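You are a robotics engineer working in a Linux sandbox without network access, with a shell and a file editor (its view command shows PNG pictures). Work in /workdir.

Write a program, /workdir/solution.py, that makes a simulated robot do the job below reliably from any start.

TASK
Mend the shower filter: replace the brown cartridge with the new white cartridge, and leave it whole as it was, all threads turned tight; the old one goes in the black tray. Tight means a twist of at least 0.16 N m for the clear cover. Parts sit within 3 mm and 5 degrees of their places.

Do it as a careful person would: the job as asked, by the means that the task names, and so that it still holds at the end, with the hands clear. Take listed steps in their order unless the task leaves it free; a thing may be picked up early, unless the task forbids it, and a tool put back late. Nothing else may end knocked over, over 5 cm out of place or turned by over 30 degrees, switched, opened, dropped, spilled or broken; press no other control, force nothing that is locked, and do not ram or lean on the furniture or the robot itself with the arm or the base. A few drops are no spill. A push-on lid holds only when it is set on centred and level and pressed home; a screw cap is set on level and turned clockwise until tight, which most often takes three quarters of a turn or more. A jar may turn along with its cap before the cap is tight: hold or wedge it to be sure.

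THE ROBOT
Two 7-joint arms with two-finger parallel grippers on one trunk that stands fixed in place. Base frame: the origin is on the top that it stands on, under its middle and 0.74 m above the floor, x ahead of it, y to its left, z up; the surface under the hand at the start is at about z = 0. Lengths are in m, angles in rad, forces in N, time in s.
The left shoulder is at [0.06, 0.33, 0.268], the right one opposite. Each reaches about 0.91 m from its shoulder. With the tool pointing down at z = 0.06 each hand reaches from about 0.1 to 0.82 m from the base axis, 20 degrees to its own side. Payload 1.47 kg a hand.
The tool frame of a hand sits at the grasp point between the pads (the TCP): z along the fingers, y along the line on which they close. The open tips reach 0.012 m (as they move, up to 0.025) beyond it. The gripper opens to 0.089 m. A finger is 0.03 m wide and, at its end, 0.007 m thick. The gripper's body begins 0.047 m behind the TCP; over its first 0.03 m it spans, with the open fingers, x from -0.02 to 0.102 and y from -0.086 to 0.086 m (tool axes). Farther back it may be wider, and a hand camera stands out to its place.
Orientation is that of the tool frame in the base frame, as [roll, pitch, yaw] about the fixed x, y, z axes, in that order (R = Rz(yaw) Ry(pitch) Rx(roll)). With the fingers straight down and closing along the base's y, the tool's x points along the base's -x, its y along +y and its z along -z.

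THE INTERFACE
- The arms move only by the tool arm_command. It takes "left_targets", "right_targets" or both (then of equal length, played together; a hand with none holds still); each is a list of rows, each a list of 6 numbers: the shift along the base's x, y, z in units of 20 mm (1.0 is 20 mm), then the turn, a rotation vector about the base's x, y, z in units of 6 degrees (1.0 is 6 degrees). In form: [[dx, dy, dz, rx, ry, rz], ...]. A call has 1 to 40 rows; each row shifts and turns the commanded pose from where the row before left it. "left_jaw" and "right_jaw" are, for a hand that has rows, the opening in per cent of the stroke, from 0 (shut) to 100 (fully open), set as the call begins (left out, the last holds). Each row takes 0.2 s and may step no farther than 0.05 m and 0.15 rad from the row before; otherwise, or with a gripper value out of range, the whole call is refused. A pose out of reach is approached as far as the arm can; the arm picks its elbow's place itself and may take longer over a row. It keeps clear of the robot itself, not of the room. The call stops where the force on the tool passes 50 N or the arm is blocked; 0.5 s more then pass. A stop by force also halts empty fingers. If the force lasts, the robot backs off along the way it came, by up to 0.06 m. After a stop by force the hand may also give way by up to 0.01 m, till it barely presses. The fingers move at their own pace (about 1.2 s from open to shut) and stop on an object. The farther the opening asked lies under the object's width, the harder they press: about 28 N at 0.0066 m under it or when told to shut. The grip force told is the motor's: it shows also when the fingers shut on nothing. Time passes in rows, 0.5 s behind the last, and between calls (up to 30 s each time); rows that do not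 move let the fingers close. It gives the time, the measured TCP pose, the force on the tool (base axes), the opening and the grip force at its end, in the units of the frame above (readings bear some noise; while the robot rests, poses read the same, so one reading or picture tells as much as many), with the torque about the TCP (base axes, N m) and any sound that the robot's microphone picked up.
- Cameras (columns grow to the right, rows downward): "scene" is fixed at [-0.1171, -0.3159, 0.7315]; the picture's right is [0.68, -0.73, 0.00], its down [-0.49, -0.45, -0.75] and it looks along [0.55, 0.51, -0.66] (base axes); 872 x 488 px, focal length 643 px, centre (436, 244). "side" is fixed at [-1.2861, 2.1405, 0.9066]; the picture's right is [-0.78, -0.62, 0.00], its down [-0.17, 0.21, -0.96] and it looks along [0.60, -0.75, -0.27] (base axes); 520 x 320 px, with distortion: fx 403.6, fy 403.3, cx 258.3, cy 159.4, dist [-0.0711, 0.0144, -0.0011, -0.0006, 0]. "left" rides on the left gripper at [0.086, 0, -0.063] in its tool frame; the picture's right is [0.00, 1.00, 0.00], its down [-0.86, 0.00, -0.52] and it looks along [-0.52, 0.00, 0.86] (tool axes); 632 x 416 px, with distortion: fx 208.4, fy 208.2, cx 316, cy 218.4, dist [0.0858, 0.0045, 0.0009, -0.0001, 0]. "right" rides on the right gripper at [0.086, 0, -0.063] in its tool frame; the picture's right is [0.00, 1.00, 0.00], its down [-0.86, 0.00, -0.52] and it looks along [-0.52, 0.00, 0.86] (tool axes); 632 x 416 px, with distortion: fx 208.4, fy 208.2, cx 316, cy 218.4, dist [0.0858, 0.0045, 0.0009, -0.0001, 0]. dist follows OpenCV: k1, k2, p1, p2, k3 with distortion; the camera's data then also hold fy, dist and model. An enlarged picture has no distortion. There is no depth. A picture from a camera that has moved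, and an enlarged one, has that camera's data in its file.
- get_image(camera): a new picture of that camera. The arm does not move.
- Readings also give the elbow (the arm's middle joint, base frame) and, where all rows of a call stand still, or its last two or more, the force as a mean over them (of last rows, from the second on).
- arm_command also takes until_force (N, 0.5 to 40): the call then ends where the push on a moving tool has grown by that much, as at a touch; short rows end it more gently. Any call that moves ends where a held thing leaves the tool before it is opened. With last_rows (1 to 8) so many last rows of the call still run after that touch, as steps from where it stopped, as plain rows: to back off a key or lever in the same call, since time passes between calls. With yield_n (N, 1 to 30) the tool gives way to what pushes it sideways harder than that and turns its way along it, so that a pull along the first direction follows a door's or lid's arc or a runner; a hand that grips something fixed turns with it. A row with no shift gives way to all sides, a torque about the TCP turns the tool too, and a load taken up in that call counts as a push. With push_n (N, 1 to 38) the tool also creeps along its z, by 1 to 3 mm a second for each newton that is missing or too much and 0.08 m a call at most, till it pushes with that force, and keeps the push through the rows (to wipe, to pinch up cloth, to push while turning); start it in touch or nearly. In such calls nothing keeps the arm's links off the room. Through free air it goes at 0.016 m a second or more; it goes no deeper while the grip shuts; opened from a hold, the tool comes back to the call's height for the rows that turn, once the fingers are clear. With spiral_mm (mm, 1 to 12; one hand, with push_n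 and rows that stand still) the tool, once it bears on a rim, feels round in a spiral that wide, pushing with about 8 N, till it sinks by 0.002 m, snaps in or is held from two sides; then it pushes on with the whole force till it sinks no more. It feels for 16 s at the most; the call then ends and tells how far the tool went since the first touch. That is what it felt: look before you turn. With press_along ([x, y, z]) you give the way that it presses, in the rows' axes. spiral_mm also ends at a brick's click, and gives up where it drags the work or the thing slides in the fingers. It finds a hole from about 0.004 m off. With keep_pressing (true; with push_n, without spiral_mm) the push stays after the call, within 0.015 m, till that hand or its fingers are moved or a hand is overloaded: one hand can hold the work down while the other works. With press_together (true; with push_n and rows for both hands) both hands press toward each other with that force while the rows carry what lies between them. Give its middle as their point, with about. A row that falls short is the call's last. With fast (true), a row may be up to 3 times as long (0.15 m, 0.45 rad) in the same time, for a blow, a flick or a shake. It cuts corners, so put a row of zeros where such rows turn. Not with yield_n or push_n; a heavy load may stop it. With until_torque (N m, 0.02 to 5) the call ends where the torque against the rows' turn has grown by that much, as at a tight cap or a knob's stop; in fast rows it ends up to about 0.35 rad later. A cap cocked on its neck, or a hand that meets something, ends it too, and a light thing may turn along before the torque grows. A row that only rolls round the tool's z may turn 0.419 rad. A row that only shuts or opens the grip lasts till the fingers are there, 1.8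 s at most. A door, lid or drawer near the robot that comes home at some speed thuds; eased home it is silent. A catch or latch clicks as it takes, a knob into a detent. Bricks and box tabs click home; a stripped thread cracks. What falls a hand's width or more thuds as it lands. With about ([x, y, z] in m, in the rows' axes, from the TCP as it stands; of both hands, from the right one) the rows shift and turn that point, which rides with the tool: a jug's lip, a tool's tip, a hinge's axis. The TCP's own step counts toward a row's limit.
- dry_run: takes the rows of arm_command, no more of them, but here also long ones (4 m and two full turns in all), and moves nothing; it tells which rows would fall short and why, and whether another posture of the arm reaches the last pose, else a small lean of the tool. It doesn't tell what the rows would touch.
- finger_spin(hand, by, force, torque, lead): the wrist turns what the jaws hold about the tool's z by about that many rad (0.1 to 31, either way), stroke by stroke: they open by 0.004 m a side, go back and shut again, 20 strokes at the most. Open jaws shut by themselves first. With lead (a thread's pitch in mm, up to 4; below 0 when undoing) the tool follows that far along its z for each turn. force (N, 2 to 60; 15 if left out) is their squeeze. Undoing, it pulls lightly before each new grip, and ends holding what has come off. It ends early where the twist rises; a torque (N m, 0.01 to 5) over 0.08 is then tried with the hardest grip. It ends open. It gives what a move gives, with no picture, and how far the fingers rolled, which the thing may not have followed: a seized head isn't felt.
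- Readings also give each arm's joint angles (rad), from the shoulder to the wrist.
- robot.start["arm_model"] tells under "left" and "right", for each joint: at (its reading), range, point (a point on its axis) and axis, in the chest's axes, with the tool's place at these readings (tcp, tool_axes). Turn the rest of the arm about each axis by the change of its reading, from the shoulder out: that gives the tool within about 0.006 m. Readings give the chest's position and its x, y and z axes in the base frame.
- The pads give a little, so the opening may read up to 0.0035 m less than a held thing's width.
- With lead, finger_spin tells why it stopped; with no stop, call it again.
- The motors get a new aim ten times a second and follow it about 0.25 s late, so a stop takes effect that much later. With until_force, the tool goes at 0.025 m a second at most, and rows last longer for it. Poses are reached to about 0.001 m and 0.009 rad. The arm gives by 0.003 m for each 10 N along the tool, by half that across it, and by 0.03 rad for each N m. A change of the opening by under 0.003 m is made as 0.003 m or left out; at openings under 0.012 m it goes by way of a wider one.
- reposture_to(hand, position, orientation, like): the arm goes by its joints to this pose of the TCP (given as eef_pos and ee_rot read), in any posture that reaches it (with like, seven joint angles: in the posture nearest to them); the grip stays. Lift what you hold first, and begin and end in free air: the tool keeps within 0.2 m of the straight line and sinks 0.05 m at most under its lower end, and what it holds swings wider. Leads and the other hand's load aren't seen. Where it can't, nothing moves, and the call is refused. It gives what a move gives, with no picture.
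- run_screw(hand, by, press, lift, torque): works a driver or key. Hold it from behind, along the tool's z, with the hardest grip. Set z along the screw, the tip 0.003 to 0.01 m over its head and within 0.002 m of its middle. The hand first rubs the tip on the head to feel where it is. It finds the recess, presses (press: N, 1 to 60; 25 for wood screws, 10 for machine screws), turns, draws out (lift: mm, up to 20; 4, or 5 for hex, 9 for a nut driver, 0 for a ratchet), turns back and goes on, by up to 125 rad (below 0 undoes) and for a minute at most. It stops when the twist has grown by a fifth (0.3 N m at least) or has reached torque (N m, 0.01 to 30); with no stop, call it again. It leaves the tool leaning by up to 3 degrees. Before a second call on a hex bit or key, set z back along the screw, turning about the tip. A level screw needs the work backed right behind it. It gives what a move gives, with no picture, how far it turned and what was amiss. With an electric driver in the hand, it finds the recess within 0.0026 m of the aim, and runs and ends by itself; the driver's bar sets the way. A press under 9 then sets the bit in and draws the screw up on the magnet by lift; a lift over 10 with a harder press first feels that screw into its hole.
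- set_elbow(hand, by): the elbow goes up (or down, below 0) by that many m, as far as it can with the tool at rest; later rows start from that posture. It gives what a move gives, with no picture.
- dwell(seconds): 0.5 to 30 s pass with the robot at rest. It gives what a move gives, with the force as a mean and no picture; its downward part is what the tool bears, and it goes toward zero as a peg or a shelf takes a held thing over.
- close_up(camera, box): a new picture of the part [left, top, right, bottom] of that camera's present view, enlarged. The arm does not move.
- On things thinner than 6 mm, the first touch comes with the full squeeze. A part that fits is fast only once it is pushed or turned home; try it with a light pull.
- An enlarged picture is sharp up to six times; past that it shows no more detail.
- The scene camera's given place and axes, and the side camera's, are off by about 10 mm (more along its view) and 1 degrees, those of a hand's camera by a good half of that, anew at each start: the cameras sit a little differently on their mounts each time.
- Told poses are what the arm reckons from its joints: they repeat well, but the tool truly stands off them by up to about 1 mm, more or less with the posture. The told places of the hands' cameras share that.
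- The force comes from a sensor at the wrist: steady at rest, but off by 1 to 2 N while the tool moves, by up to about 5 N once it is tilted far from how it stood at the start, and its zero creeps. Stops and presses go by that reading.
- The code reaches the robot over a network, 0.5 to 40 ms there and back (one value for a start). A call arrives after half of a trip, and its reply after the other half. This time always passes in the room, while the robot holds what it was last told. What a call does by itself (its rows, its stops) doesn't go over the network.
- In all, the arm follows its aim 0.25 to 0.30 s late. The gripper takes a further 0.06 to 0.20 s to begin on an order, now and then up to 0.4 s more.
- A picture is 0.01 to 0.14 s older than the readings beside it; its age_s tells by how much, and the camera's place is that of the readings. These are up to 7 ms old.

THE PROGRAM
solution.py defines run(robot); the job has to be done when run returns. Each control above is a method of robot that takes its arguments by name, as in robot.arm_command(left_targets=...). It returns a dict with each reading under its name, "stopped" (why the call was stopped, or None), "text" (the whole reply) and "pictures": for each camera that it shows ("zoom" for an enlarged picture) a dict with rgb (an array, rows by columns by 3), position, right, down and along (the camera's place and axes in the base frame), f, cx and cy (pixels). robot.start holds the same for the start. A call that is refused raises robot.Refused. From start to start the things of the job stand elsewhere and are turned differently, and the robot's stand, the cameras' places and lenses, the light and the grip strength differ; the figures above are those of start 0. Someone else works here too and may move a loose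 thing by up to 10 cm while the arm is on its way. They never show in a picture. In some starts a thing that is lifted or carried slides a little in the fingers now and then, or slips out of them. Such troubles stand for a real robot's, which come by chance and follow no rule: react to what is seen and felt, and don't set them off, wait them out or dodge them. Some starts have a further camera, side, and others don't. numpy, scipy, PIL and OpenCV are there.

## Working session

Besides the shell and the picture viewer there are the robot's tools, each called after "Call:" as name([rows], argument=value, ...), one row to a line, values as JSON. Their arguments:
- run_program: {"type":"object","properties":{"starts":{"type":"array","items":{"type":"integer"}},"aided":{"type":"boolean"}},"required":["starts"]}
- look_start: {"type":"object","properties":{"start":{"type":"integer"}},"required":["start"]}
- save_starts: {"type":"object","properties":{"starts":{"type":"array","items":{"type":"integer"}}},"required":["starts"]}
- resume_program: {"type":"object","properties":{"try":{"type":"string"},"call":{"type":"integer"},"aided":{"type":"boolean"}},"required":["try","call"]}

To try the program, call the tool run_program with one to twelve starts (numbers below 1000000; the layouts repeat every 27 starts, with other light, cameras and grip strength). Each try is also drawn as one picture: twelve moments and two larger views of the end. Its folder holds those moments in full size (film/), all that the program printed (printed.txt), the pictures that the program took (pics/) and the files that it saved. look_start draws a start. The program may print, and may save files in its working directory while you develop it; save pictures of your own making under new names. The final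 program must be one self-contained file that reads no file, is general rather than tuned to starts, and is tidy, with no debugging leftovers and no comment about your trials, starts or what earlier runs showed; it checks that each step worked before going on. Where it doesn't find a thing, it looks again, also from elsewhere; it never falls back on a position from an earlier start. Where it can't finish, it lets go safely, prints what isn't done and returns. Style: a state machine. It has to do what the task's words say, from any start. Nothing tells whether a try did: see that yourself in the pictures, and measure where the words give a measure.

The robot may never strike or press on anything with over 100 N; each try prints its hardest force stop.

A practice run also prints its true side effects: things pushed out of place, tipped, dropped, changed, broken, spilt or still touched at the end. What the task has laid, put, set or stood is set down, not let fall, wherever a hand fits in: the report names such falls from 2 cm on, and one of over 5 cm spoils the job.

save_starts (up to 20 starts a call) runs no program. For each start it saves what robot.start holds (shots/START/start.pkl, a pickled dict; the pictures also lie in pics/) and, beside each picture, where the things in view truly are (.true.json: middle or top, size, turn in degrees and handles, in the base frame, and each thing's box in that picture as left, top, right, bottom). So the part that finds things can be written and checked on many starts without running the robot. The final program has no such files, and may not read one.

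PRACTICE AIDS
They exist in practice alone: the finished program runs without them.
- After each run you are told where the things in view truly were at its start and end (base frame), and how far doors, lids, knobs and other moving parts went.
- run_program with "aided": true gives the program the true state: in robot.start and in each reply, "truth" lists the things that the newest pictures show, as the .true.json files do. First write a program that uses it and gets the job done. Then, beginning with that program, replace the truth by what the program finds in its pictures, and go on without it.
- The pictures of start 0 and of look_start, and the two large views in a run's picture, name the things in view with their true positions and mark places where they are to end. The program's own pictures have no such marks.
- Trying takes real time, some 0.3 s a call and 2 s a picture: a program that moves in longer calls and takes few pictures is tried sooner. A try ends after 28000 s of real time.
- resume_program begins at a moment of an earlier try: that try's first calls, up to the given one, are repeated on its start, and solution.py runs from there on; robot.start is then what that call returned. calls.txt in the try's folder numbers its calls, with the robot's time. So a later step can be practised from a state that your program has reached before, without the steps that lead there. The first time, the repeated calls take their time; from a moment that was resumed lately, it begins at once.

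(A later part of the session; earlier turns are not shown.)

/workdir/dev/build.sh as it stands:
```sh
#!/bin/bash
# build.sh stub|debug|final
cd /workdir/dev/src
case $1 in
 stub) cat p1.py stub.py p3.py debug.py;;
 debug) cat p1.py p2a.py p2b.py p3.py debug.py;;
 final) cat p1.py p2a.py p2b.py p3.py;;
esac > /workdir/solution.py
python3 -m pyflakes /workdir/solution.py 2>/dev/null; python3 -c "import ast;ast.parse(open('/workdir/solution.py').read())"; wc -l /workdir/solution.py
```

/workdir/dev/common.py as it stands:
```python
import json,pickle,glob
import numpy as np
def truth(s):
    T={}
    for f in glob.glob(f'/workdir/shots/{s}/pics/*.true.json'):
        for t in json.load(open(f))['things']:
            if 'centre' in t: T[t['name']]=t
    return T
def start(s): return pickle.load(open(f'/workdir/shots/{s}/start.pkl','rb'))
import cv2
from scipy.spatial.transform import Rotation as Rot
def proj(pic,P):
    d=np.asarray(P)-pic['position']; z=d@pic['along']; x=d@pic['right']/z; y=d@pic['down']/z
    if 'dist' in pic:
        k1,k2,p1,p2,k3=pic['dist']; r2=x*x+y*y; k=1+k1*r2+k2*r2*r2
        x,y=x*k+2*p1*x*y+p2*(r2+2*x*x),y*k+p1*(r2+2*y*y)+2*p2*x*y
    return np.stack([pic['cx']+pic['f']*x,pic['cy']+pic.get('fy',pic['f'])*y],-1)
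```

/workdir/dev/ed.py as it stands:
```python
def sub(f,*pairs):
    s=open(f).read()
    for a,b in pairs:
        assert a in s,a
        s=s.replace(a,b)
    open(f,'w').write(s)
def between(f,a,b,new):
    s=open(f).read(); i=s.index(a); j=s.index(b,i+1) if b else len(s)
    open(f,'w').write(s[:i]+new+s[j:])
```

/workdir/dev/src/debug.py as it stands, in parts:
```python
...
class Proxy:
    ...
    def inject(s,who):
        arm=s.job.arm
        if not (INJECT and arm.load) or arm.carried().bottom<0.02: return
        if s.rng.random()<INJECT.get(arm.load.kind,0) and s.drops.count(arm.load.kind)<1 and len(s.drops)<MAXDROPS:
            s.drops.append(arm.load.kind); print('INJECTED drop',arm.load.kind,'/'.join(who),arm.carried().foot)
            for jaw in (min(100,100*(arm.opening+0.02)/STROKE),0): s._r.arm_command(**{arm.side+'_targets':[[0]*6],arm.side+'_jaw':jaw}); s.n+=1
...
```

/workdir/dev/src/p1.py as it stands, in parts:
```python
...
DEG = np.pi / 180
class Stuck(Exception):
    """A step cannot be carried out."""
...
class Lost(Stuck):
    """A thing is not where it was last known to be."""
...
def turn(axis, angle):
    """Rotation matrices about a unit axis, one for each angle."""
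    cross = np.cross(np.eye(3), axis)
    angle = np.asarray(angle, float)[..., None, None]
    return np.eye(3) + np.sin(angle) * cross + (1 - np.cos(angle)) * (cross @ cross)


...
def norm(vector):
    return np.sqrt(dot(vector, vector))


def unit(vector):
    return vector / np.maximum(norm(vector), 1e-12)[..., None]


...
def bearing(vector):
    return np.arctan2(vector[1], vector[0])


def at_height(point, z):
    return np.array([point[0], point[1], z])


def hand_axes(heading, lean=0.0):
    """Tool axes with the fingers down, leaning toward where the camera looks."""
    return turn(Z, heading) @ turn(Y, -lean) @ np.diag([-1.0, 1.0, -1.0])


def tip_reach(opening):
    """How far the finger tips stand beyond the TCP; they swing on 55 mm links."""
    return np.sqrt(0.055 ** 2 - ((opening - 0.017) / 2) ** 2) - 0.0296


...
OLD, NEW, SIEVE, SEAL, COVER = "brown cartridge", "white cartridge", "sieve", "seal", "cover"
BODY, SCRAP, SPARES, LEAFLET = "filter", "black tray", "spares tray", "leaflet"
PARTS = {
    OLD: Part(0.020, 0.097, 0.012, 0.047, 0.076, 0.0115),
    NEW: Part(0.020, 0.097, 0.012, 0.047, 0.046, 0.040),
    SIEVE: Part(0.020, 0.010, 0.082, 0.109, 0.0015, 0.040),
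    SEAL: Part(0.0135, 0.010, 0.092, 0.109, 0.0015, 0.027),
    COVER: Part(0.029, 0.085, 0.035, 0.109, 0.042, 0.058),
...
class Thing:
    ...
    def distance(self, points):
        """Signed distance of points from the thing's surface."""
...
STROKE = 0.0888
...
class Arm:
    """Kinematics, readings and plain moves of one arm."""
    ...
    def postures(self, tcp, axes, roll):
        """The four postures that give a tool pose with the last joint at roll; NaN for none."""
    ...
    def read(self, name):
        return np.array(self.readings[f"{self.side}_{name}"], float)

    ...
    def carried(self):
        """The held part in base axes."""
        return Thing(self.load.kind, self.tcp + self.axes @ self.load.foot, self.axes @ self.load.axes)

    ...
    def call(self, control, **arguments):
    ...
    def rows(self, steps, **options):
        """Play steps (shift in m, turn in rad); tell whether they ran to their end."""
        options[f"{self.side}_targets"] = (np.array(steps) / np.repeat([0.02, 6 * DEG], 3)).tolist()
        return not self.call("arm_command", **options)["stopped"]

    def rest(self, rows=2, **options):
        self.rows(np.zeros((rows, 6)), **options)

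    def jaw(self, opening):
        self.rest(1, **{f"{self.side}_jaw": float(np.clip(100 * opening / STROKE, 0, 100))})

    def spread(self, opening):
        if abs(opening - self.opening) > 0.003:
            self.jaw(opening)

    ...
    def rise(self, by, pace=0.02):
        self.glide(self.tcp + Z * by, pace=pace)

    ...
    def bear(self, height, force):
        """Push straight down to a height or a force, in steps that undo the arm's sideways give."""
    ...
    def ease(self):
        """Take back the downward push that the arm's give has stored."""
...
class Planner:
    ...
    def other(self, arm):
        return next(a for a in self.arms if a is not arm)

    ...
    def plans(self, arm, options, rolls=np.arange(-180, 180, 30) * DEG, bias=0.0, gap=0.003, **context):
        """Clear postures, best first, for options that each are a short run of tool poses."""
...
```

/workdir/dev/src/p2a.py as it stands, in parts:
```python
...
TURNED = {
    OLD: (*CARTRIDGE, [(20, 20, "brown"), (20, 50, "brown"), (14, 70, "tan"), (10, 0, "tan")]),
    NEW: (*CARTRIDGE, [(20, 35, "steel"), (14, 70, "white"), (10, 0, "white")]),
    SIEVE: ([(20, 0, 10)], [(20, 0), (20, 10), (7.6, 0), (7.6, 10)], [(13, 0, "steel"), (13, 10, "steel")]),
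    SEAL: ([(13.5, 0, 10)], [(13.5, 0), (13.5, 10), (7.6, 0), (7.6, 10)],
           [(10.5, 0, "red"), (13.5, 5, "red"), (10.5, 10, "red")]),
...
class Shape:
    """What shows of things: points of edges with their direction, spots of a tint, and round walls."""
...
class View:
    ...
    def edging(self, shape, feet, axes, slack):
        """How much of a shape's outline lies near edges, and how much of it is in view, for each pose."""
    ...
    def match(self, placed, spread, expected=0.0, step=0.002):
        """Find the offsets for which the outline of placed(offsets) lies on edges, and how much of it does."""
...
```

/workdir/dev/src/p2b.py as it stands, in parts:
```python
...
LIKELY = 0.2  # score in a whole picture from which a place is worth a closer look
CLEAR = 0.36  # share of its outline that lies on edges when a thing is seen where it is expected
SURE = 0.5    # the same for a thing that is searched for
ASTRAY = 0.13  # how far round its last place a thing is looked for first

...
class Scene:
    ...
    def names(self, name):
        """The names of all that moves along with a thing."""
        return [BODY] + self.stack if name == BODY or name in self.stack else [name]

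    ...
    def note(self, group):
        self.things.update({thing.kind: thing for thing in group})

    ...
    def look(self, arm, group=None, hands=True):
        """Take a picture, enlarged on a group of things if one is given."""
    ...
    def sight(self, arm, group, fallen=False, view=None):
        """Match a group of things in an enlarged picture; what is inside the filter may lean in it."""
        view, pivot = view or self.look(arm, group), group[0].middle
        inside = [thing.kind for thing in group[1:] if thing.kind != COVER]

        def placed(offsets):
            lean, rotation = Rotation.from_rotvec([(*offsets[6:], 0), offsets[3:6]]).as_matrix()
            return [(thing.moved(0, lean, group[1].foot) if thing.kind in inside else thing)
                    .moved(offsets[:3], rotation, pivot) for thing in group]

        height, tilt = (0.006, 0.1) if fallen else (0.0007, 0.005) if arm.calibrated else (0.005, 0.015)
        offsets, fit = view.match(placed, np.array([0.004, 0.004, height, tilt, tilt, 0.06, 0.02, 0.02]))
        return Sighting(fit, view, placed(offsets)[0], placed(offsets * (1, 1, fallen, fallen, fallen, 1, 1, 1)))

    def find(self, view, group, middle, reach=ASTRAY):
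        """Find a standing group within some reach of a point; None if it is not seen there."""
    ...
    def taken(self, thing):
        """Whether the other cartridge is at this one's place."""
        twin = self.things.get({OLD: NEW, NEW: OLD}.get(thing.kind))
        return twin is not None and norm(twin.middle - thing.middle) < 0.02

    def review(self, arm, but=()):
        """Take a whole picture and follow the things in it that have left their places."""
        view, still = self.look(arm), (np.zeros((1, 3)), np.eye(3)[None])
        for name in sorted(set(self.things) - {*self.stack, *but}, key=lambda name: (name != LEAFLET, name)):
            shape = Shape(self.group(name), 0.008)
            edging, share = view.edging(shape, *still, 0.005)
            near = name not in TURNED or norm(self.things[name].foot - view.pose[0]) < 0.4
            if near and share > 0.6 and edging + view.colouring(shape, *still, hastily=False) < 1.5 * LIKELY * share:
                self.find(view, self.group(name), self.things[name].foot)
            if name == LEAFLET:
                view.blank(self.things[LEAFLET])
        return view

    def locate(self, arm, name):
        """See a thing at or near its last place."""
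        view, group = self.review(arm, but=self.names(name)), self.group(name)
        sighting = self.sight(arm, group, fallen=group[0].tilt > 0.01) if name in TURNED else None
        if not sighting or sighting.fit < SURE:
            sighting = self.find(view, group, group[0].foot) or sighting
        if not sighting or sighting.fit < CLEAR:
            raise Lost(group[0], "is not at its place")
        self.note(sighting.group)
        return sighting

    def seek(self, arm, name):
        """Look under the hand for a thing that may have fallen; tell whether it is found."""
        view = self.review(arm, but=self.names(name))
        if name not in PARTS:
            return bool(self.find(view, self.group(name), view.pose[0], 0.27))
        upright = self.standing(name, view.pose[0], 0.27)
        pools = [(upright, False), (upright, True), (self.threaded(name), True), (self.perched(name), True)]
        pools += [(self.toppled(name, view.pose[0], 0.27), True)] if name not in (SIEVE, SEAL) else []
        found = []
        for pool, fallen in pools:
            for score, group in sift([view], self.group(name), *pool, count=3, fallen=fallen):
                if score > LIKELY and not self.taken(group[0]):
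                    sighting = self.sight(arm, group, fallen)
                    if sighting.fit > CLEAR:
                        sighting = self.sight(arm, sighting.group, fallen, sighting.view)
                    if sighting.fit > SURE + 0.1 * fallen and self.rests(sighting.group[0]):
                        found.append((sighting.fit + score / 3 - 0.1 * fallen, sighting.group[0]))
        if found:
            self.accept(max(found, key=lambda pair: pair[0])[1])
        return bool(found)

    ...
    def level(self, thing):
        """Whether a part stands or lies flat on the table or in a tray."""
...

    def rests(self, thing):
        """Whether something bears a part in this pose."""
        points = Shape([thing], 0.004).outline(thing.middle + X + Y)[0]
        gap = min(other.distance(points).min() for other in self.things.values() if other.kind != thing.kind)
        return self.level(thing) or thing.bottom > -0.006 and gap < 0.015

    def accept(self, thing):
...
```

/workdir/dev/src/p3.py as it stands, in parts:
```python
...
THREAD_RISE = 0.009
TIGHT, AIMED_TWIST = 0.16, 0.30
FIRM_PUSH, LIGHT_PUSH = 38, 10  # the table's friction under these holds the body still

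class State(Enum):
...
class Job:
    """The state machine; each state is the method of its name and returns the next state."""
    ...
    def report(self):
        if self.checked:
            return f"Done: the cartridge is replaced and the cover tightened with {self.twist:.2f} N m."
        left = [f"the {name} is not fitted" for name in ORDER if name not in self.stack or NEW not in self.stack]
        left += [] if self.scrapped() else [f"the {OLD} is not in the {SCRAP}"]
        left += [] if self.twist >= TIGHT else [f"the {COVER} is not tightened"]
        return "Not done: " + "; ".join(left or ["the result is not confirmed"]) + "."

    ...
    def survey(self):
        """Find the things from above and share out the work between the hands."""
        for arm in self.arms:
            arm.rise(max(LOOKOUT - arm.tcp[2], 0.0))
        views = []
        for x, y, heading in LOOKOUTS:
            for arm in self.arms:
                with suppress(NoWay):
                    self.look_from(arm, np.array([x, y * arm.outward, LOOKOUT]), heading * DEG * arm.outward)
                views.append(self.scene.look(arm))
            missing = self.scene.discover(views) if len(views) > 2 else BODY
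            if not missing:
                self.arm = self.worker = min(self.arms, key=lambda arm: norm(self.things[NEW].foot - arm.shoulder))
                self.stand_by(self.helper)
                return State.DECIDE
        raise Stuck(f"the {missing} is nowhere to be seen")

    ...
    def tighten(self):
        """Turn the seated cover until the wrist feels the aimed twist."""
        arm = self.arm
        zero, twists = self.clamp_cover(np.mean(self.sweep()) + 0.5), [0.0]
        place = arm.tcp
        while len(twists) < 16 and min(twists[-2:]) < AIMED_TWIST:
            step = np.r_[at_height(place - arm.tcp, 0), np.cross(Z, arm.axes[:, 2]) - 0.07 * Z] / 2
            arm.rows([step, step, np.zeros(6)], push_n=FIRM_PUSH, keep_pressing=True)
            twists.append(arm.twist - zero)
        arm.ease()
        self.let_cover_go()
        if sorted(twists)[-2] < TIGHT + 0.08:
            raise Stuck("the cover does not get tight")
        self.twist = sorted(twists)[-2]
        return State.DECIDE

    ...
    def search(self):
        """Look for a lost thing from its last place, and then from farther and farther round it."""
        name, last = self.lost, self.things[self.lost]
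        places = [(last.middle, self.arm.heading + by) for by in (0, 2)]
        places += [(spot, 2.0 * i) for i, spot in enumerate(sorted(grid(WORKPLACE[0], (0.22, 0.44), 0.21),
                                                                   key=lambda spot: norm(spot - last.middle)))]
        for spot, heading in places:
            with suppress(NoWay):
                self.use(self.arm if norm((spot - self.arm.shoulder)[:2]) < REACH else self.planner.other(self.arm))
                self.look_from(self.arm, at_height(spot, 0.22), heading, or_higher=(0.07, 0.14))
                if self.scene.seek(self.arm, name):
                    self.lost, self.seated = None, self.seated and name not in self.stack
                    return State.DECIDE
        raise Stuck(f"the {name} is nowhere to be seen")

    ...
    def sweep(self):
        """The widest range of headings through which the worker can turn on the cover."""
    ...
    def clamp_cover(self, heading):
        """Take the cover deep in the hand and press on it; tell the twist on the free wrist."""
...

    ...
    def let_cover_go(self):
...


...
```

View /workdir/dev/m.png

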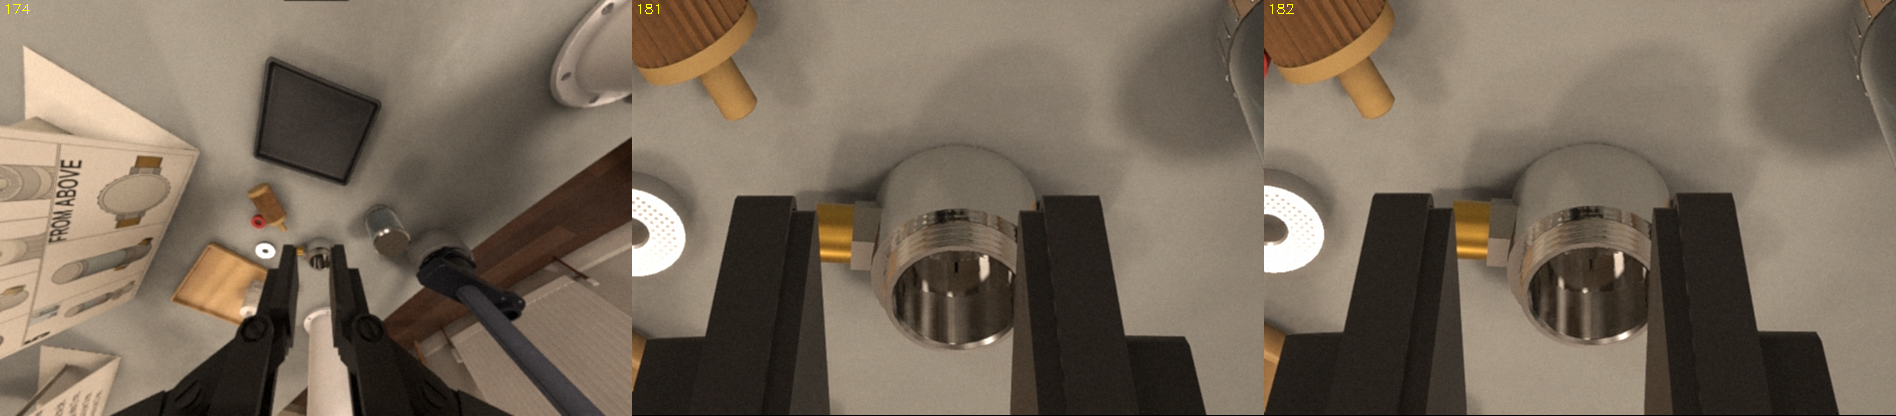

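```bash
cd /workdir/dev; python3 - <<'E'
from ed import *
between('src/p2b.py','    def locate(','    def seek(','''    def locate(self, arm, name):
        """See a thing at or near its last place."""
        view, group = self.review(arm, but=self.names(name)), self.group(name)
        first, fallen = group[0], group[0].tilt > 0.01
        for reach in () if fallen else (0.015, ASTRAY) if name in TURNED else (ASTRAY,):
            sighting = self.find(view, group, first.foot, reach)
            if sighting:
                return sighting
        sighting = self.sight(arm, group, fallen) if name in TURNED else None
        if not sighting or sighting.fit < CLEAR + 0.1 * fallen:
            raise Lost(first, "is not at its place")
        self.note(sighting.group)
        return sighting

''')
sub('src/p2b.py',
("tilt, tilt, 0.06, 0.02, 0.02]","tilt, tilt, 0.12, 0.02, 0.02]"),
("view, still = self.look(arm), (np.zeros((1, 3)), np.eye(3)[None])","view = self.look(arm)"),
("*still","*AS_IT_IS"),
("ASTRAY = 0.13 ","AS_IT_IS = np.zeros((1, 3)), np.eye(3)[None]\nASTRAY = 0.13 "),
("""                if score > LIKELY and not self.taken(group[0]):
                    sighting = self.sight(arm, group, fallen)""","""                in_view = view.edging(Shape(group, 0.008), *AS_IT_IS, 0.005)[1]
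                if score > LIKELY and in_view > 0.8 and not self.taken(group[0]):
                    sighting = self.sight(arm, group, fallen)"""),
("""        gap = min(other.distance(points).min() for other in self.things.values() if other.kind != thing.kind)
        return self.level(thing) or thing.bottom > -0.006 and gap < 0.015
""","""        others = [other for other in self.things.values() if other.kind != thing.kind]
        leaning = thing.bottom > -0.006 and min(other.distance(points).min() for other in others) < 0.015
        apart = all(other.distance(thing.middle) > 0 for other in others if other.kind in (BODY, COVER))
        return apart and (self.level(thing) or leaning)
"""))
sub('src/p3.py',("""                if self.scene.seek(""","""                self.arm.spread(self.arm.opening if self.arm.load else STROKE)
                if self.scene.seek("""))
E
cat > t5.py <<'E'
import sys,types
from common import *
for f in ('p1','p2a','p2b','p3'): exec(compile(open(f'/workdir/dev/src/{f}.py').read(),f,'exec'))
NAMES={BODY:'shower filter body',OLD:'brown cartridge',NEW:'white cartridge',SIEVE:'steel sieve',SEAL:'red seal',COVER:'clear cover',SCRAP:'black tray',SPARES:'spares tray',LEAFLET:'shower filter leaflet'}
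def hp(body,heading,lean):
    axes=hand_axes(heading,lean); tips=body.foot-unit(at_height(axes[:,2],0))*(0.033+0.015*np.cos(lean))+Z*(0.004+0.015*abs(np.sin(lean)))
    tcp=tips-axes[:,2]*tip_reach(0.021); aside=tcp-0.05*axes[:,2]
    return [(aside+0.1*Z-0.04*axes[:,2],axes),(aside,axes),(tcp,axes)]
for s in map(int,sys.argv[1:]):
    T=truth(s); job=Job(types.SimpleNamespace(start=start(s),Refused=KeyError))
    def tt(k):
        t=T.get(NAMES[k]) or T[NAMES[BODY]]; c=np.array(t['centre'])
        if k in PARTS: return Thing(k,at_height(c,.005 if k==NEW else PARTS[k].seat))
        return Thing(k,at_height(c,0),turn(Z,t['yaw']*DEG))
    job.things.update({k:tt(k) for k in NAMES}); job.stack[:]=[OLD,SIEVE,SEAL,COVER]
    job.arm=job.worker=min(job.arms,key=lambda a:norm(job.things[NEW].foot-a.shoulder)); H=job.helper; b=job.things[BODY]; out=[]
    H.readings[H.side+'_grip_width']=.021
    for dy in (0,30,60,90,120,150):
        sides=list(product(bearing(b.axes[:,0])+dy*DEG+np.array([0,np.pi]),np.array([-65,-55,-45,-35,25,35,45,55])*DEG))
        P=job.planner.plans(H,[hp(b,*x) for x in sides],other_q=np.zeros(7),opening=.045,touching=job.scene.names(BODY)); best=(0,0); seen=Counter()
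        for p in P:
            seen[p.option]+=1
            if seen[p.option]>2: continue
            H.readings[H.side+'_joint angles']=p.postures[-1]
            with suppress(NoWay): lo,hi=job.sweep(); best=max(best,(hi-lo,sides[p.option][1]/DEG))
        out.append('%.1f/%3.0f'%best)
    print(s,T[NAMES[BODY]]['yaw'],*out)
E
export OMP_NUM_THREADS=1; python3 t5.py $(seq 0 13) > f1.txt & python3 t5.py $(seq 14 26) > f2.txt; wait; cat f1.txt f2.txt
```

```text
0 -86.0 0.0/  0 1.0/ 45 0.0/  0 2.0/ 45 1.8/-65 0.0/  0
1 95.0 0.0/  0 0.0/  0 1.8/ 45 2.0/ 45 0.0/  0 1.2/ 45
2 -95.0 0.0/  0 0.0/  0 0.0/  0 0.0/  0 0.0/  0 0.0/  0
3 -95.0 0.0/  0 0.0/  0 0.0/  0 0.0/  0 0.0/  0 0.0/  0
4 -69.0 0.0/  0 0.0/  0 0.0/  0 0.0/  0 0.0/  0 0.0/  0
5 -119.0 0.0/  0 0.0/  0 0.0/  0 0.0/  0 1.7/ 45 0.0/  0
6 -74.0 0.0/  0 0.0/  0 0.0/  0 0.0/  0 0.0/  0 0.0/  0
7 -47.0 0.0/  0 0.0/  0 0.0/  0 1.8/ 45 0.0/  0 0.0/  0
8 -139.0 2.0/ 45 1.8/-65 0.0/  0 0.0/  0 0.0/  0 1.8/ 45
9 -124.0 0.0/  0 0.0/  0 0.0/  0 0.0/  0 1.4/ 45 0.0/  0
10 107.0 0.0/  0 2.0/ 45 1.8/ 45 2.0/ 45 0.0/  0 0.0/  0
11 -38.0 0.0/  0 0.0/  0 0.0/  0 1.8/ 45 0.0/  0 0.0/  0
12 -94.0 0.0/  0 0.0/  0 0.0/  0 1.8/ 45 1.8/-65 0.0/  0
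13 -64.0 0.0/  0 0.0/  0 2.0/ 45 0.0/  0 0.0/  0 0.0/  0
14 -133.0 0.0/  0 0.0/  0 0.0/  0 0.0/  0 1.2/ 45 1.8/ 45
15 -88.0 0.0/  0 0.0/  0 0.0/  0 1.4/ 45 0.0/  0 0.0/  0
16 -53.0 0.0/  0 1.1/ 45 1.7/ 45 0.0/  0 0.0/  0 0.0/  0
17 -93.0 0.0/  0 1.0/ 45 0.0/  0 0.0/  0 2.0/-65 0.0/  0
18 -66.0 0.0/  0 0.0/  0 0.0/  0 0.0/  0 1.9/ 45 0.0/  0
19 -71.0 1.0/-65 0.0/  0 0.0/  0 0.0/  0 1.8/ 45 1.6/-65
20 -82.0 1.3/ 45 0.0/  0 0.0/  0 1.8/-65 0.0/  0 1.8/-65
21 -116.0 0.0/  0 0.0/  0 0.0/  0 0.0/  0 0.0/  0 0.0/  0
22 -124.0 0.0/  0 0.0/  0 0.0/  0 0.0/  0 1.4/ 45 0.0/  0
23 64.0 0.0/  0 0.0/  0 0.0/  0 1.8/ 45 0.0/  0 0.0/  0
24 -111.0 0.0/  0 0.0/  0 0.0/  0 1.1/ 45 0.0/  0 0.0/  0
25 -41.0 0.0/  0 1.2/ 45 0.0/  0 0.0/  0 0.0/  0 0.0/  0
26 -81.0 0.0/  0 0.0/  0 1.1/ 45 1.7/ 45 0.0/  0 0.0/  0
```

```bash
cd /workdir/dev; grep -E "#4(19|2[0-9]|30) " ../runs/022_start16/log.txt | cut -c1-110 | sed 's/  */ /g' | tail -4; sed -n '419,421p' ../runs/022_start16/calls.txt | cut -c1-150; cat > exp.py <<'E'
np.set_printoptions(precision=2,suppress=True)
def run(robot):
    arm=Arm(robot,'left',dict(robot.start)); p0=arm.tcp
    def show(t):
        F,M=arm.read('force'),arm.read('moment'); Mf=M+np.cross(Z*arm.tcp[2],F)
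        print(t,np.round(1000*(arm.tcp-p0),1),np.round(1000*arm.axes[:2,2]),'h%.0f'%(arm.heading/DEG),F,M,'cop',np.round(1000*np.cross(Z,Mf)[:2]/max(F[2],1)))
    show('start'); arm.bear(arm.tcp[2]-.02,30); show('bear')
    arm.rest(3,push_n=38,keep_pressing=True); show('press')
    for i in range(14):
        F,M=arm.read('force'),arm.read('moment'); Mf=M+np.cross(Z*arm.tcp[2],F); cop=np.cross(Z,Mf)/F[2]
        step=np.r_[at_height(F,0)*0.00012, at_height(M,0)*0.02-(0.07 if norm(cop)<0.012 else 0)*Z]/2
        arm.rows([step,step,np.zeros(6)],push_n=38,keep_pressing=True); show(i)
        if arm.twist>.4: break
    arm.ease(); show('ease'); arm.jaw(.08); arm.rise(.1)
E
cat src/p1.py exp.py > ../solution.py
```

```text
 #427 tighten/clamp_cover/bear/glide l t 669.8 [0.2136 0.1141 0.0793] F [-0.4 2.5 20.6] Mz 0.13 w 0.0576 25.
 #428 tighten/clamp_cover/bear/glide l t 670.8 [0.2136 0.1141 0.0793] F [-0.4 5.3 28.4] Mz 0.1 w 0.0576 26.1
 #429 tighten/clamp_cover/bear/glide l t 671.5 [0.2136 0.1141 0.0792] F [ 2.6 5.1 31.5] Mz 0.07 w 0.0576 26.
 #430 tighten/clamp_cover/rest l t 672.7 [0.2136 0.114 0.0789] F [-0.2 7.9 37.7] Mz 0.0 w 0.0576 25.9 q [ 0
419 663.4 s arm_command
420 664.1 s arm_command
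421 664.9 s arm_command
```

Call:
resume_program(try="022_start16", call=419, aided=true)

```text
start 16: the program ran to its end; ended at 696 s after 32 calls; force stops 1, the hardest at 51 N; side effects: none; picture: runs/023_start16/film.png
truly, at the start (base frame, m): shower filter body middle [0.202, 0.121, 0.024], turned -53.0 degrees; white cartridge middle [0.28, 0.287, 0.054], turned -98.0 degrees; steel sieve middle [0.202, 0.121, 0.087], turned -53.0 degrees; red seal middle [0.202, 0.121, 0.097], turned -53.0 degrees; clear cover middle [0.202, 0.121, 0.078], turned -53.0 degrees; brown cartridge middle [0.202, 0.121, 0.061], turned -53.0 degrees; black tray top [0.332, -0.076, 0.005], turned -79.0 degrees; shower filter leaflet middle [0.591, 0.237, 0.133], turned -95.0 degrees; spares tray middle [0.316, 0.327, 0.008], turned -98.0 degrees; black tray middle [0.332, -0.076, 0.011], turned -79.0 degrees
truly, at the end (base frame, m): shower filter body middle [0.216, 0.111, 0.024], turned -7.0 degrees; white cartridge middle [0.216, 0.11, 0.061], turned -179.0 degrees; steel sieve middle [0.216, 0.11, 0.087], turned -78.0 degrees; red seal middle [0.217, 0.11, 0.097], turned 142.0 degrees; clear cover middle [0.216, 0.111, 0.078], turned 34.0 degrees; brown cartridge middle [0.331, -0.08, 0.025], turned -150.0 degrees; black tray top [0.335, -0.081, 0.005], turned -78.0 degrees; black tray middle [0.335, -0.081, 0.011], turned -78.0 degrees; spares tray middle [0.316, 0.327, 0.008], turned -98.0 degrees; shower filter leaflet middle [0.591, 0.237, 0.133], turned -95.0 degrees
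start [0. 0. 0.] [ 2. -0.] h154 [-0.9 -0.6  0.3] [ 0.03 -0.09 -0.01] cop [166.  80.]
bear [ 1.1 -1.  -4.4] [ 3. -2.] h154 [ 6.1  8.4 32.2] [ 0.18 -0.08  0.07] cop [-13. -15.]
press [ 1.1 -1.  -4.5] [ 4. -0.] h154 [ 1.1  9.2 40.6] [ 0.29 -0.02  0.07] cop [ -2. -11.]
0 [ 1.1 -1.1 -4.5] [ 4. -1.] h150 [ 1.2  5.3 38.6] [0.25 0.06 0.18] cop [-4. -4.]
1 [ 1.1 -1.2 -4.6] [3. 0.] h146 [-1.2  2.9 36. ] [-0.13  0.02  0.23] cop [  2. -10.]
2 [ 1.  -1.3 -4.6] [ 4. -1.] h142 [ 3.4 -0.6 34. ] [0.48 0.48 0.14] cop [-22.  16.]
3 [ 1.1 -1.4 -4.9] [4. 2.] h142 [ 1.5  3.5 36.4] [-0.1  -0.08 -0.01] cop [ -1. -10.]
4 [ 1.8 -1.8 -4.9] [ 3. -0.] h138 [-5.6  5.1 46. ] [-0.41 -0.12  0.15] cop [ 12. -18.]
5 [ 1.9 -1.5 -4.9] [ 5. -2.] h138 [-1.8 -5.1 36.5] [ 0.61  0.14 -0.09] cop [ 0. 28.]
6 [ 1.9 -1.8 -4.9] [4. 1.] h138 [ 5.4  2.4 35.6] [-0.05  0.22  0.06] cop [-18.  -7.]
7 [ 2.1 -1.9 -5. ] [1. 4.] h137 [-1.6  6.1 42.6] [-0.41 -0.32  0.09] cop [ 10. -21.]
8 [ 2.1 -1.9 -5. ] [1. 4.] h137 [ 1.4  2.6 34.6] [-0.4  -0.24  0.06] cop [  4. -17.]
9 [ 2.2 -1.8 -5. ] [1. 1.] h137 [ 0.2  1.  37.4] [0.27 0.09 0.06] cop [-3.  5.]
10 [ 1.8 -1.8 -5. ] [ 3. -1.] h134 [-1.7 -7.2 34.3] [0.34 0.43 0.07] cop [-9. 26.]
11 [ 1.5 -1.1 -5. ] [-0.  3.] h134 [-2.1  0.8  1.1] [ 0.13 -0.12 -0.01] cop [260.  61.]
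12 [ 4.4 -5.3 -5. ] [ 1. -0.] h134 [-6.1  8.4 37.1] [ 0.61  0.27 -0.06] cop [ 6. -1.]
13 [ 5.2 -6.4 -5.1] [ 3. -0.] h130 [-2.8  7.2 38.1] [0.26 0.21 0.18] cop [ 0. -8.]
ease [ 4.1 -5.3 -4.8] [4. 1.] h131 [ 1.  -2.6  2.1] [-0.2  -0.14  0.05] cop [29.  3.]
```

```bash
cd /workdir/dev; python3 - <<'E'
from ed import *
between('exp.py',"    show('start')","    arm.ease()","""    arm.bear(arm.tcp[2]-.02,34); show('bear')
    for i in range(3): arm.rest(1); show('rest')
    for i in range(12):
        step=np.r_[0,0,0,-0.07*Z]/2
        arm.rows([step,step]); show(i)
        if arm.twist>.4: break
""")
E
cat src/p1.py exp.py > ../solution.py
```

```text
(no output)
```

Call:
resume_program(try="022_start16", call=419, aided=true)

```text
start 16: the program ran to its end; ended at 696 s after 35 calls; force stops 0; side effects: none; picture: runs/024_start16/film.png
truly, at the start (base frame, m): shower filter body middle [0.202, 0.121, 0.024], turned -53.0 degrees; white cartridge middle [0.28, 0.287, 0.054], turned -98.0 degrees; steel sieve middle [0.202, 0.121, 0.087], turned -53.0 degrees; red seal middle [0.202, 0.121, 0.097], turned -53.0 degrees; clear cover middle [0.202, 0.121, 0.078], turned -53.0 degrees; brown cartridge middle [0.202, 0.121, 0.061], turned -53.0 degrees; black tray top [0.332, -0.076, 0.005], turned -79.0 degrees; shower filter leaflet middle [0.591, 0.237, 0.133], turned -95.0 degrees; spares tray middle [0.316, 0.327, 0.008], turned -98.0 degrees; black tray middle [0.332, -0.076, 0.011], turned -79.0 degrees
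truly, at the end (base frame, m): shower filter body middle [0.209, 0.112, 0.024], turned -33.0 degrees; white cartridge middle [0.209, 0.112, 0.061], turned 155.0 degrees; steel sieve middle [0.208, 0.111, 0.087], turned -104.0 degrees; red seal middle [0.209, 0.111, 0.097], turned 117.0 degrees; clear cover middle [0.209, 0.112, 0.078], turned 10.0 degrees; brown cartridge middle [0.331, -0.08, 0.025], turned -150.0 degrees; black tray top [0.335, -0.081, 0.005], turned -78.0 degrees; black tray middle [0.335, -0.081, 0.011], turned -78.0 degrees; spares tray middle [0.316, 0.327, 0.008], turned -98.0 degrees; shower filter leaflet middle [0.591, 0.237, 0.133], turned -95.0 degrees
bear [ 1.  -0.9 -4.7] [ 5. -2.] h154 [ 8.2  6.2 35.8] [ 0.26 -0.14 -0.09] cop [-14.  -6.]
rest [ 0.9 -0.9 -4.7] [ 5. -2.] h154 [ 7.5  6.5 36.5] [ 0.21 -0.17 -0.03] cop [-12.  -8.]
rest [ 0.9 -0.9 -4.7] [ 5. -2.] h154 [ 7.7  6.2 36.5] [ 0.24 -0.14 -0.05] cop [-13.  -7.]
rest [ 0.9 -0.9 -4.7] [ 5. -2.] h154 [ 7.7  6.3 36.4] [ 0.21 -0.12 -0.07] cop [-13.  -8.]
0 [ 0.9 -1.  -4.7] [ 5. -2.] h151 [ 6.9  5.4 36.4] [ 0.34 -0.24  0.19] cop [-8. -2.]
1 [ 0.7 -1.9 -4.6] [ 6. -3.] h146 [ 8.7  1.8 32.7] [0.51 0.17 0.  ] cop [-26.  11.]
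2 [-0.1 -2.8 -4.9] [ 7. -3.] h142 [ 4.2  2.8 35.5] [-0.24  0.04  0.11] cop [-10. -13.]
3 [-0.5 -3.3 -5. ] [ 6. -4.] h138 [-3.5  5.9 44.2] [-0.33 -0.37  0.11] cop [ 15. -18.]
4 [-0.9 -3.1 -4.8] [ 7. -8.] h134 [ 1.4 -6.9 28.9] [ 0.21 -0.07 -0.01] cop [-1. 26.]
5 [-0.7 -3.3 -4.9] [ 5. -7.] h130 [ 0.1 -6.  31.8] [0.41 0.32 0.02] cop [-10.  28.]
6 [-0.9 -3.5 -4.9] [ 7. -6.] h126 [ 0.6 -4.8 35.1] [0.35 0.59 0.12] cop [-18.  21.]
7 [-0.9 -4.  -4.9] [ 4. -3.] h122 [-4.1  4.8 44.1] [-0.59 -0.21  0.17] cop [ 12. -22.]
8 [-0.7 -4.6 -5.1] [ 4. -4.] h118 [-1.6 -1.7 33.6] [-0.67 -0.18  0.15] cop [  9. -16.]
9 [-1.  -4.5 -5. ] [ 6. -8.] h114 [-1.4 -7.1 34. ] [0.37 0.52 0.22] cop [-12.  27.]
10 [-1.6 -4.6 -5. ] [ 5. -6.] h110 [ 0.2 -3.4 34.2] [0.3  0.43 0.3 ] cop [-13.  17.]
11 [-1.9 -4.6 -5. ] [ 3. -6.] h106 [-5.3 -3.5 37.6] [-0.41  0.11  0.22] cop [ 8. -4.]
ease [-3.1 -3.7 -4.8] [-1.  2.] h106 [-0.4  1.8  3.3] [ 0.15 -0.15  0.01] cop [55.  2.]
```

```bash
cd /workdir/dev; cat > tw.py <<'E'
import re,sys,glob
for f in sorted(sum((glob.glob('/workdir/runs/%s*/log.txt'%a) for a in sys.argv[1:]),[])):
    out=[]; st=None; pos=''
    for l in open(f):
        if l.startswith('STATE'):
            st=l.split()[1]
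            if st in('loosen','tighten'): out.append('|'+st[0].upper())
        m=re.match(r'\s+#\d+ (tighten|loosen)(/spin|/wrench)? \w t \S+ \[\s*(\S+)\s+(\S+).*Mz (\S+)',l)
        if m: out.append('%d'%round(100*float(m[5])*(1 if st=='tighten' else -1))); pos='%.2f,%.2f'%(float(m[3]),float(m[4]))
        m=re.match(r'\s+T shower filter body \[.*\] (\S+)',l)
        if m: out.append('(%d)'%float(m[1]))
    print(f.split('/')[-2][1:].replace('start',''),pos,*out)
E
python3 tw.py 015 017 020 021 022 | cut -c1-200
```

```text
17_10 0.54,0.04 |L 27 28 30 32 27 20 14 (-88) (-86) |T (-114) 18 23 26 27 29 (-120)
17_13 0.41,0.07 |L 16 26 32 27 24 18 13 (-8) (-8) (-2) |T (-25) 15 17 21 23 27 28 (-29)
17_19 0.34,0.11 |L 25 32 34 26 21 16 10 (-11) (-10) (-10) |T (-37) 9 21 24 25 27 29 40 45 (-48)
17_22 0.24,0.09 |L 16 30 31 27 20 16 11 (-42) (-40) |T (-88) 13 19 22 25 29 35 (-93)
17_3 0.23,0.12 |L 15 25 34 27 23 18 14 9 (-53) (-53)
17_5 0.20,0.04 |L 21 34 30 27 22 16 10 (1)
20_10 0.53,0.03 |L 31 28 22 19 14 (153) |T (140) 16 19 21 25 25 32 37
20_101 0.42,0.10 |L 32 29 23 20 14 (-27) |T (-36) 22 27 31 30 39 39 (-43)
20_3 0.24,0.11 |L 29 28 24 19 13 (-64) |T (-97) 17 15 17 8 18 11 12 0 -2 22 29 29 36 44 (-128)
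20_5 0.22,0.03 |L 33 30 24 21 15 9 (-63) (-64) |T (-88) 17 22 26 29 27 38 38 (-95)
21_11 0.31,0.17 |L 29 29 25 18 12 (-17) |T (-34) 13 23 20 23 24 24 7 -3 6 19 27 42 41 (-65)
21_14 0.26,0.05 |L 33 28 23 19 13 (-119) (-122) (-121) |T (-150) 12 16 20 24 25 39 42 (-158)
21_6 0.32,0.08 |L 29 27 23 18 14 9 (-45) (-48) |T (-88) 17 21 28 29 30 36
21_7 0.30,0.17 |L 34 30 23 19 13 (-11) |T (-30) 17 23 26 24 30 36 29 30 35 45 (-51)
21_8 0.39,0.18 |L 31 30 24 19 12 (-126) |T (-147) 18 20 22 28 24 32 33 (-157)
21_9 0.20,0.12 |L 33 30 25 20 15 (-86)
22_15 0.22,0.14 |L 20 30 25 19 15 10 (-27) (-26)
22_16 0.21,0.11 |L 25 31 25 21 16 11 (25) (25) (25) |T (1) 13 3 7 12 13 20 0 7 -5 11 -3 -2 10 20 21 |T (-37) 27 34 33 (-47)
22_17 
22_9 0.20,0.12 |L 33 30 23 20 15 (-74) |T (-94) 13 12 20 -8 -1 13 23 26 37 28 (-115)
```

```bash
cd /workdir/dev; python3 - <<'E'
from ed import *
between('exp.py',"    arm.bear(arm.tcp[2]-.02,34)","    arm.ease()","""    arm.bear(arm.tcp[2]-.02,30); arm.rest(3,push_n=38,keep_pressing=True); o=[]
    for sign,n in((-1,32),(1,16)):
      for i in range(n):
        step=np.r_[at_height(p0-arm.tcp,0),sign*0.07*Z]/2
        arm.rows([step,step],push_n=38,keep_pressing=True); o.append('%d'%round(100*arm.twist))
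        if 'crack' in arm.readings['text']: o.append('CRACK')
      arm.call('get_image',camera='left'); print(*o,[(t['name'][:6],t['yaw']) for t in arm.readings['truth'] if t['name'] in('shower filter body','clear cover') and 'yaw' in t]); o=[]
""")
E
cat src/p1.py exp.py > ../solution.py
```

```text
(no output)
```

Call:
resume_program(try="022_start16", call=419, aided=true)

```text
start 16: the program ran to its end; ended at 728 s after 71 calls; force stops 1, the hardest at 52 N; side effects: none; picture: runs/025_start16/film.png
truly, at the start (base frame, m): shower filter body middle [0.202, 0.121, 0.024], turned -53.0 degrees; white cartridge middle [0.28, 0.287, 0.054], turned -98.0 degrees; steel sieve middle [0.202, 0.121, 0.087], turned -53.0 degrees; red seal middle [0.202, 0.121, 0.097], turned -53.0 degrees; clear cover middle [0.202, 0.121, 0.078], turned -53.0 degrees; brown cartridge middle [0.202, 0.121, 0.061], turned -53.0 degrees; black tray top [0.332, -0.076, 0.005], turned -79.0 degrees; shower filter leaflet middle [0.591, 0.237, 0.133], turned -95.0 degrees; spares tray middle [0.316, 0.327, 0.008], turned -98.0 degrees; black tray middle [0.332, -0.076, 0.011], turned -79.0 degrees
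truly, at the end (base frame, m): shower filter body middle [0.216, 0.111, 0.024], turned -85.0 degrees; white cartridge middle [0.216, 0.111, 0.061], turned 103.0 degrees; steel sieve middle [0.215, 0.111, 0.087], turned -156.0 degrees; red seal middle [0.215, 0.11, 0.097], turned 64.0 degrees; clear cover middle [0.216, 0.111, 0.078], turned -6.0 degrees; brown cartridge middle [0.331, -0.08, 0.025], turned -150.0 degrees; black tray top [0.335, -0.081, 0.005], turned -78.0 degrees; black tray middle [0.335, -0.081, 0.011], turned -78.0 degrees; spares tray middle [0.316, 0.327, 0.008], turned -98.0 degrees; shower filter leaflet middle [0.591, 0.237, 0.133], turned -95.0 degrees
16 2 15 22 19 27 3 16 -2 6 17 28 25 18 36 5 0 -2 18 32 31 40 34 14 13 15 27 36 36 32 29 22 [('shower', -109.0), ('clear ', -71.0)]
-15 -18 -26 -18 -13 -28 -4 -23 -24 -17 -16 -11 -7 -6 -7 -6 [('shower', -87.0), ('clear ', -7.0)]
ease [ 0.1 -0.5 -3.4] [ 43. -35.] h89 [-0.9  0.8 -0.1] [ 0.32 -0.06 -0.02] cop [132. 256.]
```

```bash
cd /workdir/dev; python3 - <<'E'
from ed import *
between('src/p3.py','        zero, twists = self.clamp_cover','        return State.DECIDE','''        zero = self.clamp_cover(min(high, (low + high) / 2 + 0.7))
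        place, twists = arm.tcp, [0.0, 0.0]
        while len(twists) < 22 and twists[-2] < AIMED_TWIST:
            step = np.r_[at_height(place - arm.tcp, 0), -0.07 * Z] / 2
            arm.rows([step, step, np.zeros(6)], push_n=FIRM_PUSH, keep_pressing=True)
            twists = sorted([*twists, arm.twist - zero - THREAD_DRAG])
        arm.ease()
        self.let_cover_go()
        self.twist = twists[-2]
        if self.twist < TIGHT:
            raise Stuck("the cover does not get tight")
''')
sub('src/p3.py',('''feels the aimed twist."""
        arm = self.arm
''','''has twice felt the aimed twist."""
        arm, (low, high) = self.arm, self.sweep()
'''),("TIGHT, AIMED_TWIST = 0.16, 0.30\n","THREAD_DRAG = 0.13        # the most that the thread's friction adds to the twist under a firm push\nTIGHT, AIMED_TWIST = 0.16, 0.21\n"),
("FIRM_PUSH, LIGHT_PUSH = 38","FIRM_PUSH, LIGHT_PUSH = 36"),
("tightened with {","tightened with at least {"))
sub('src/debug.py',("SEED=0","SEED=1"),("arm.carried().bottom<0.02: return","arm.carried().bottom<0.115: return"))
E
./build.sh debug
```

```text
1825 /workdir/solution.py
```

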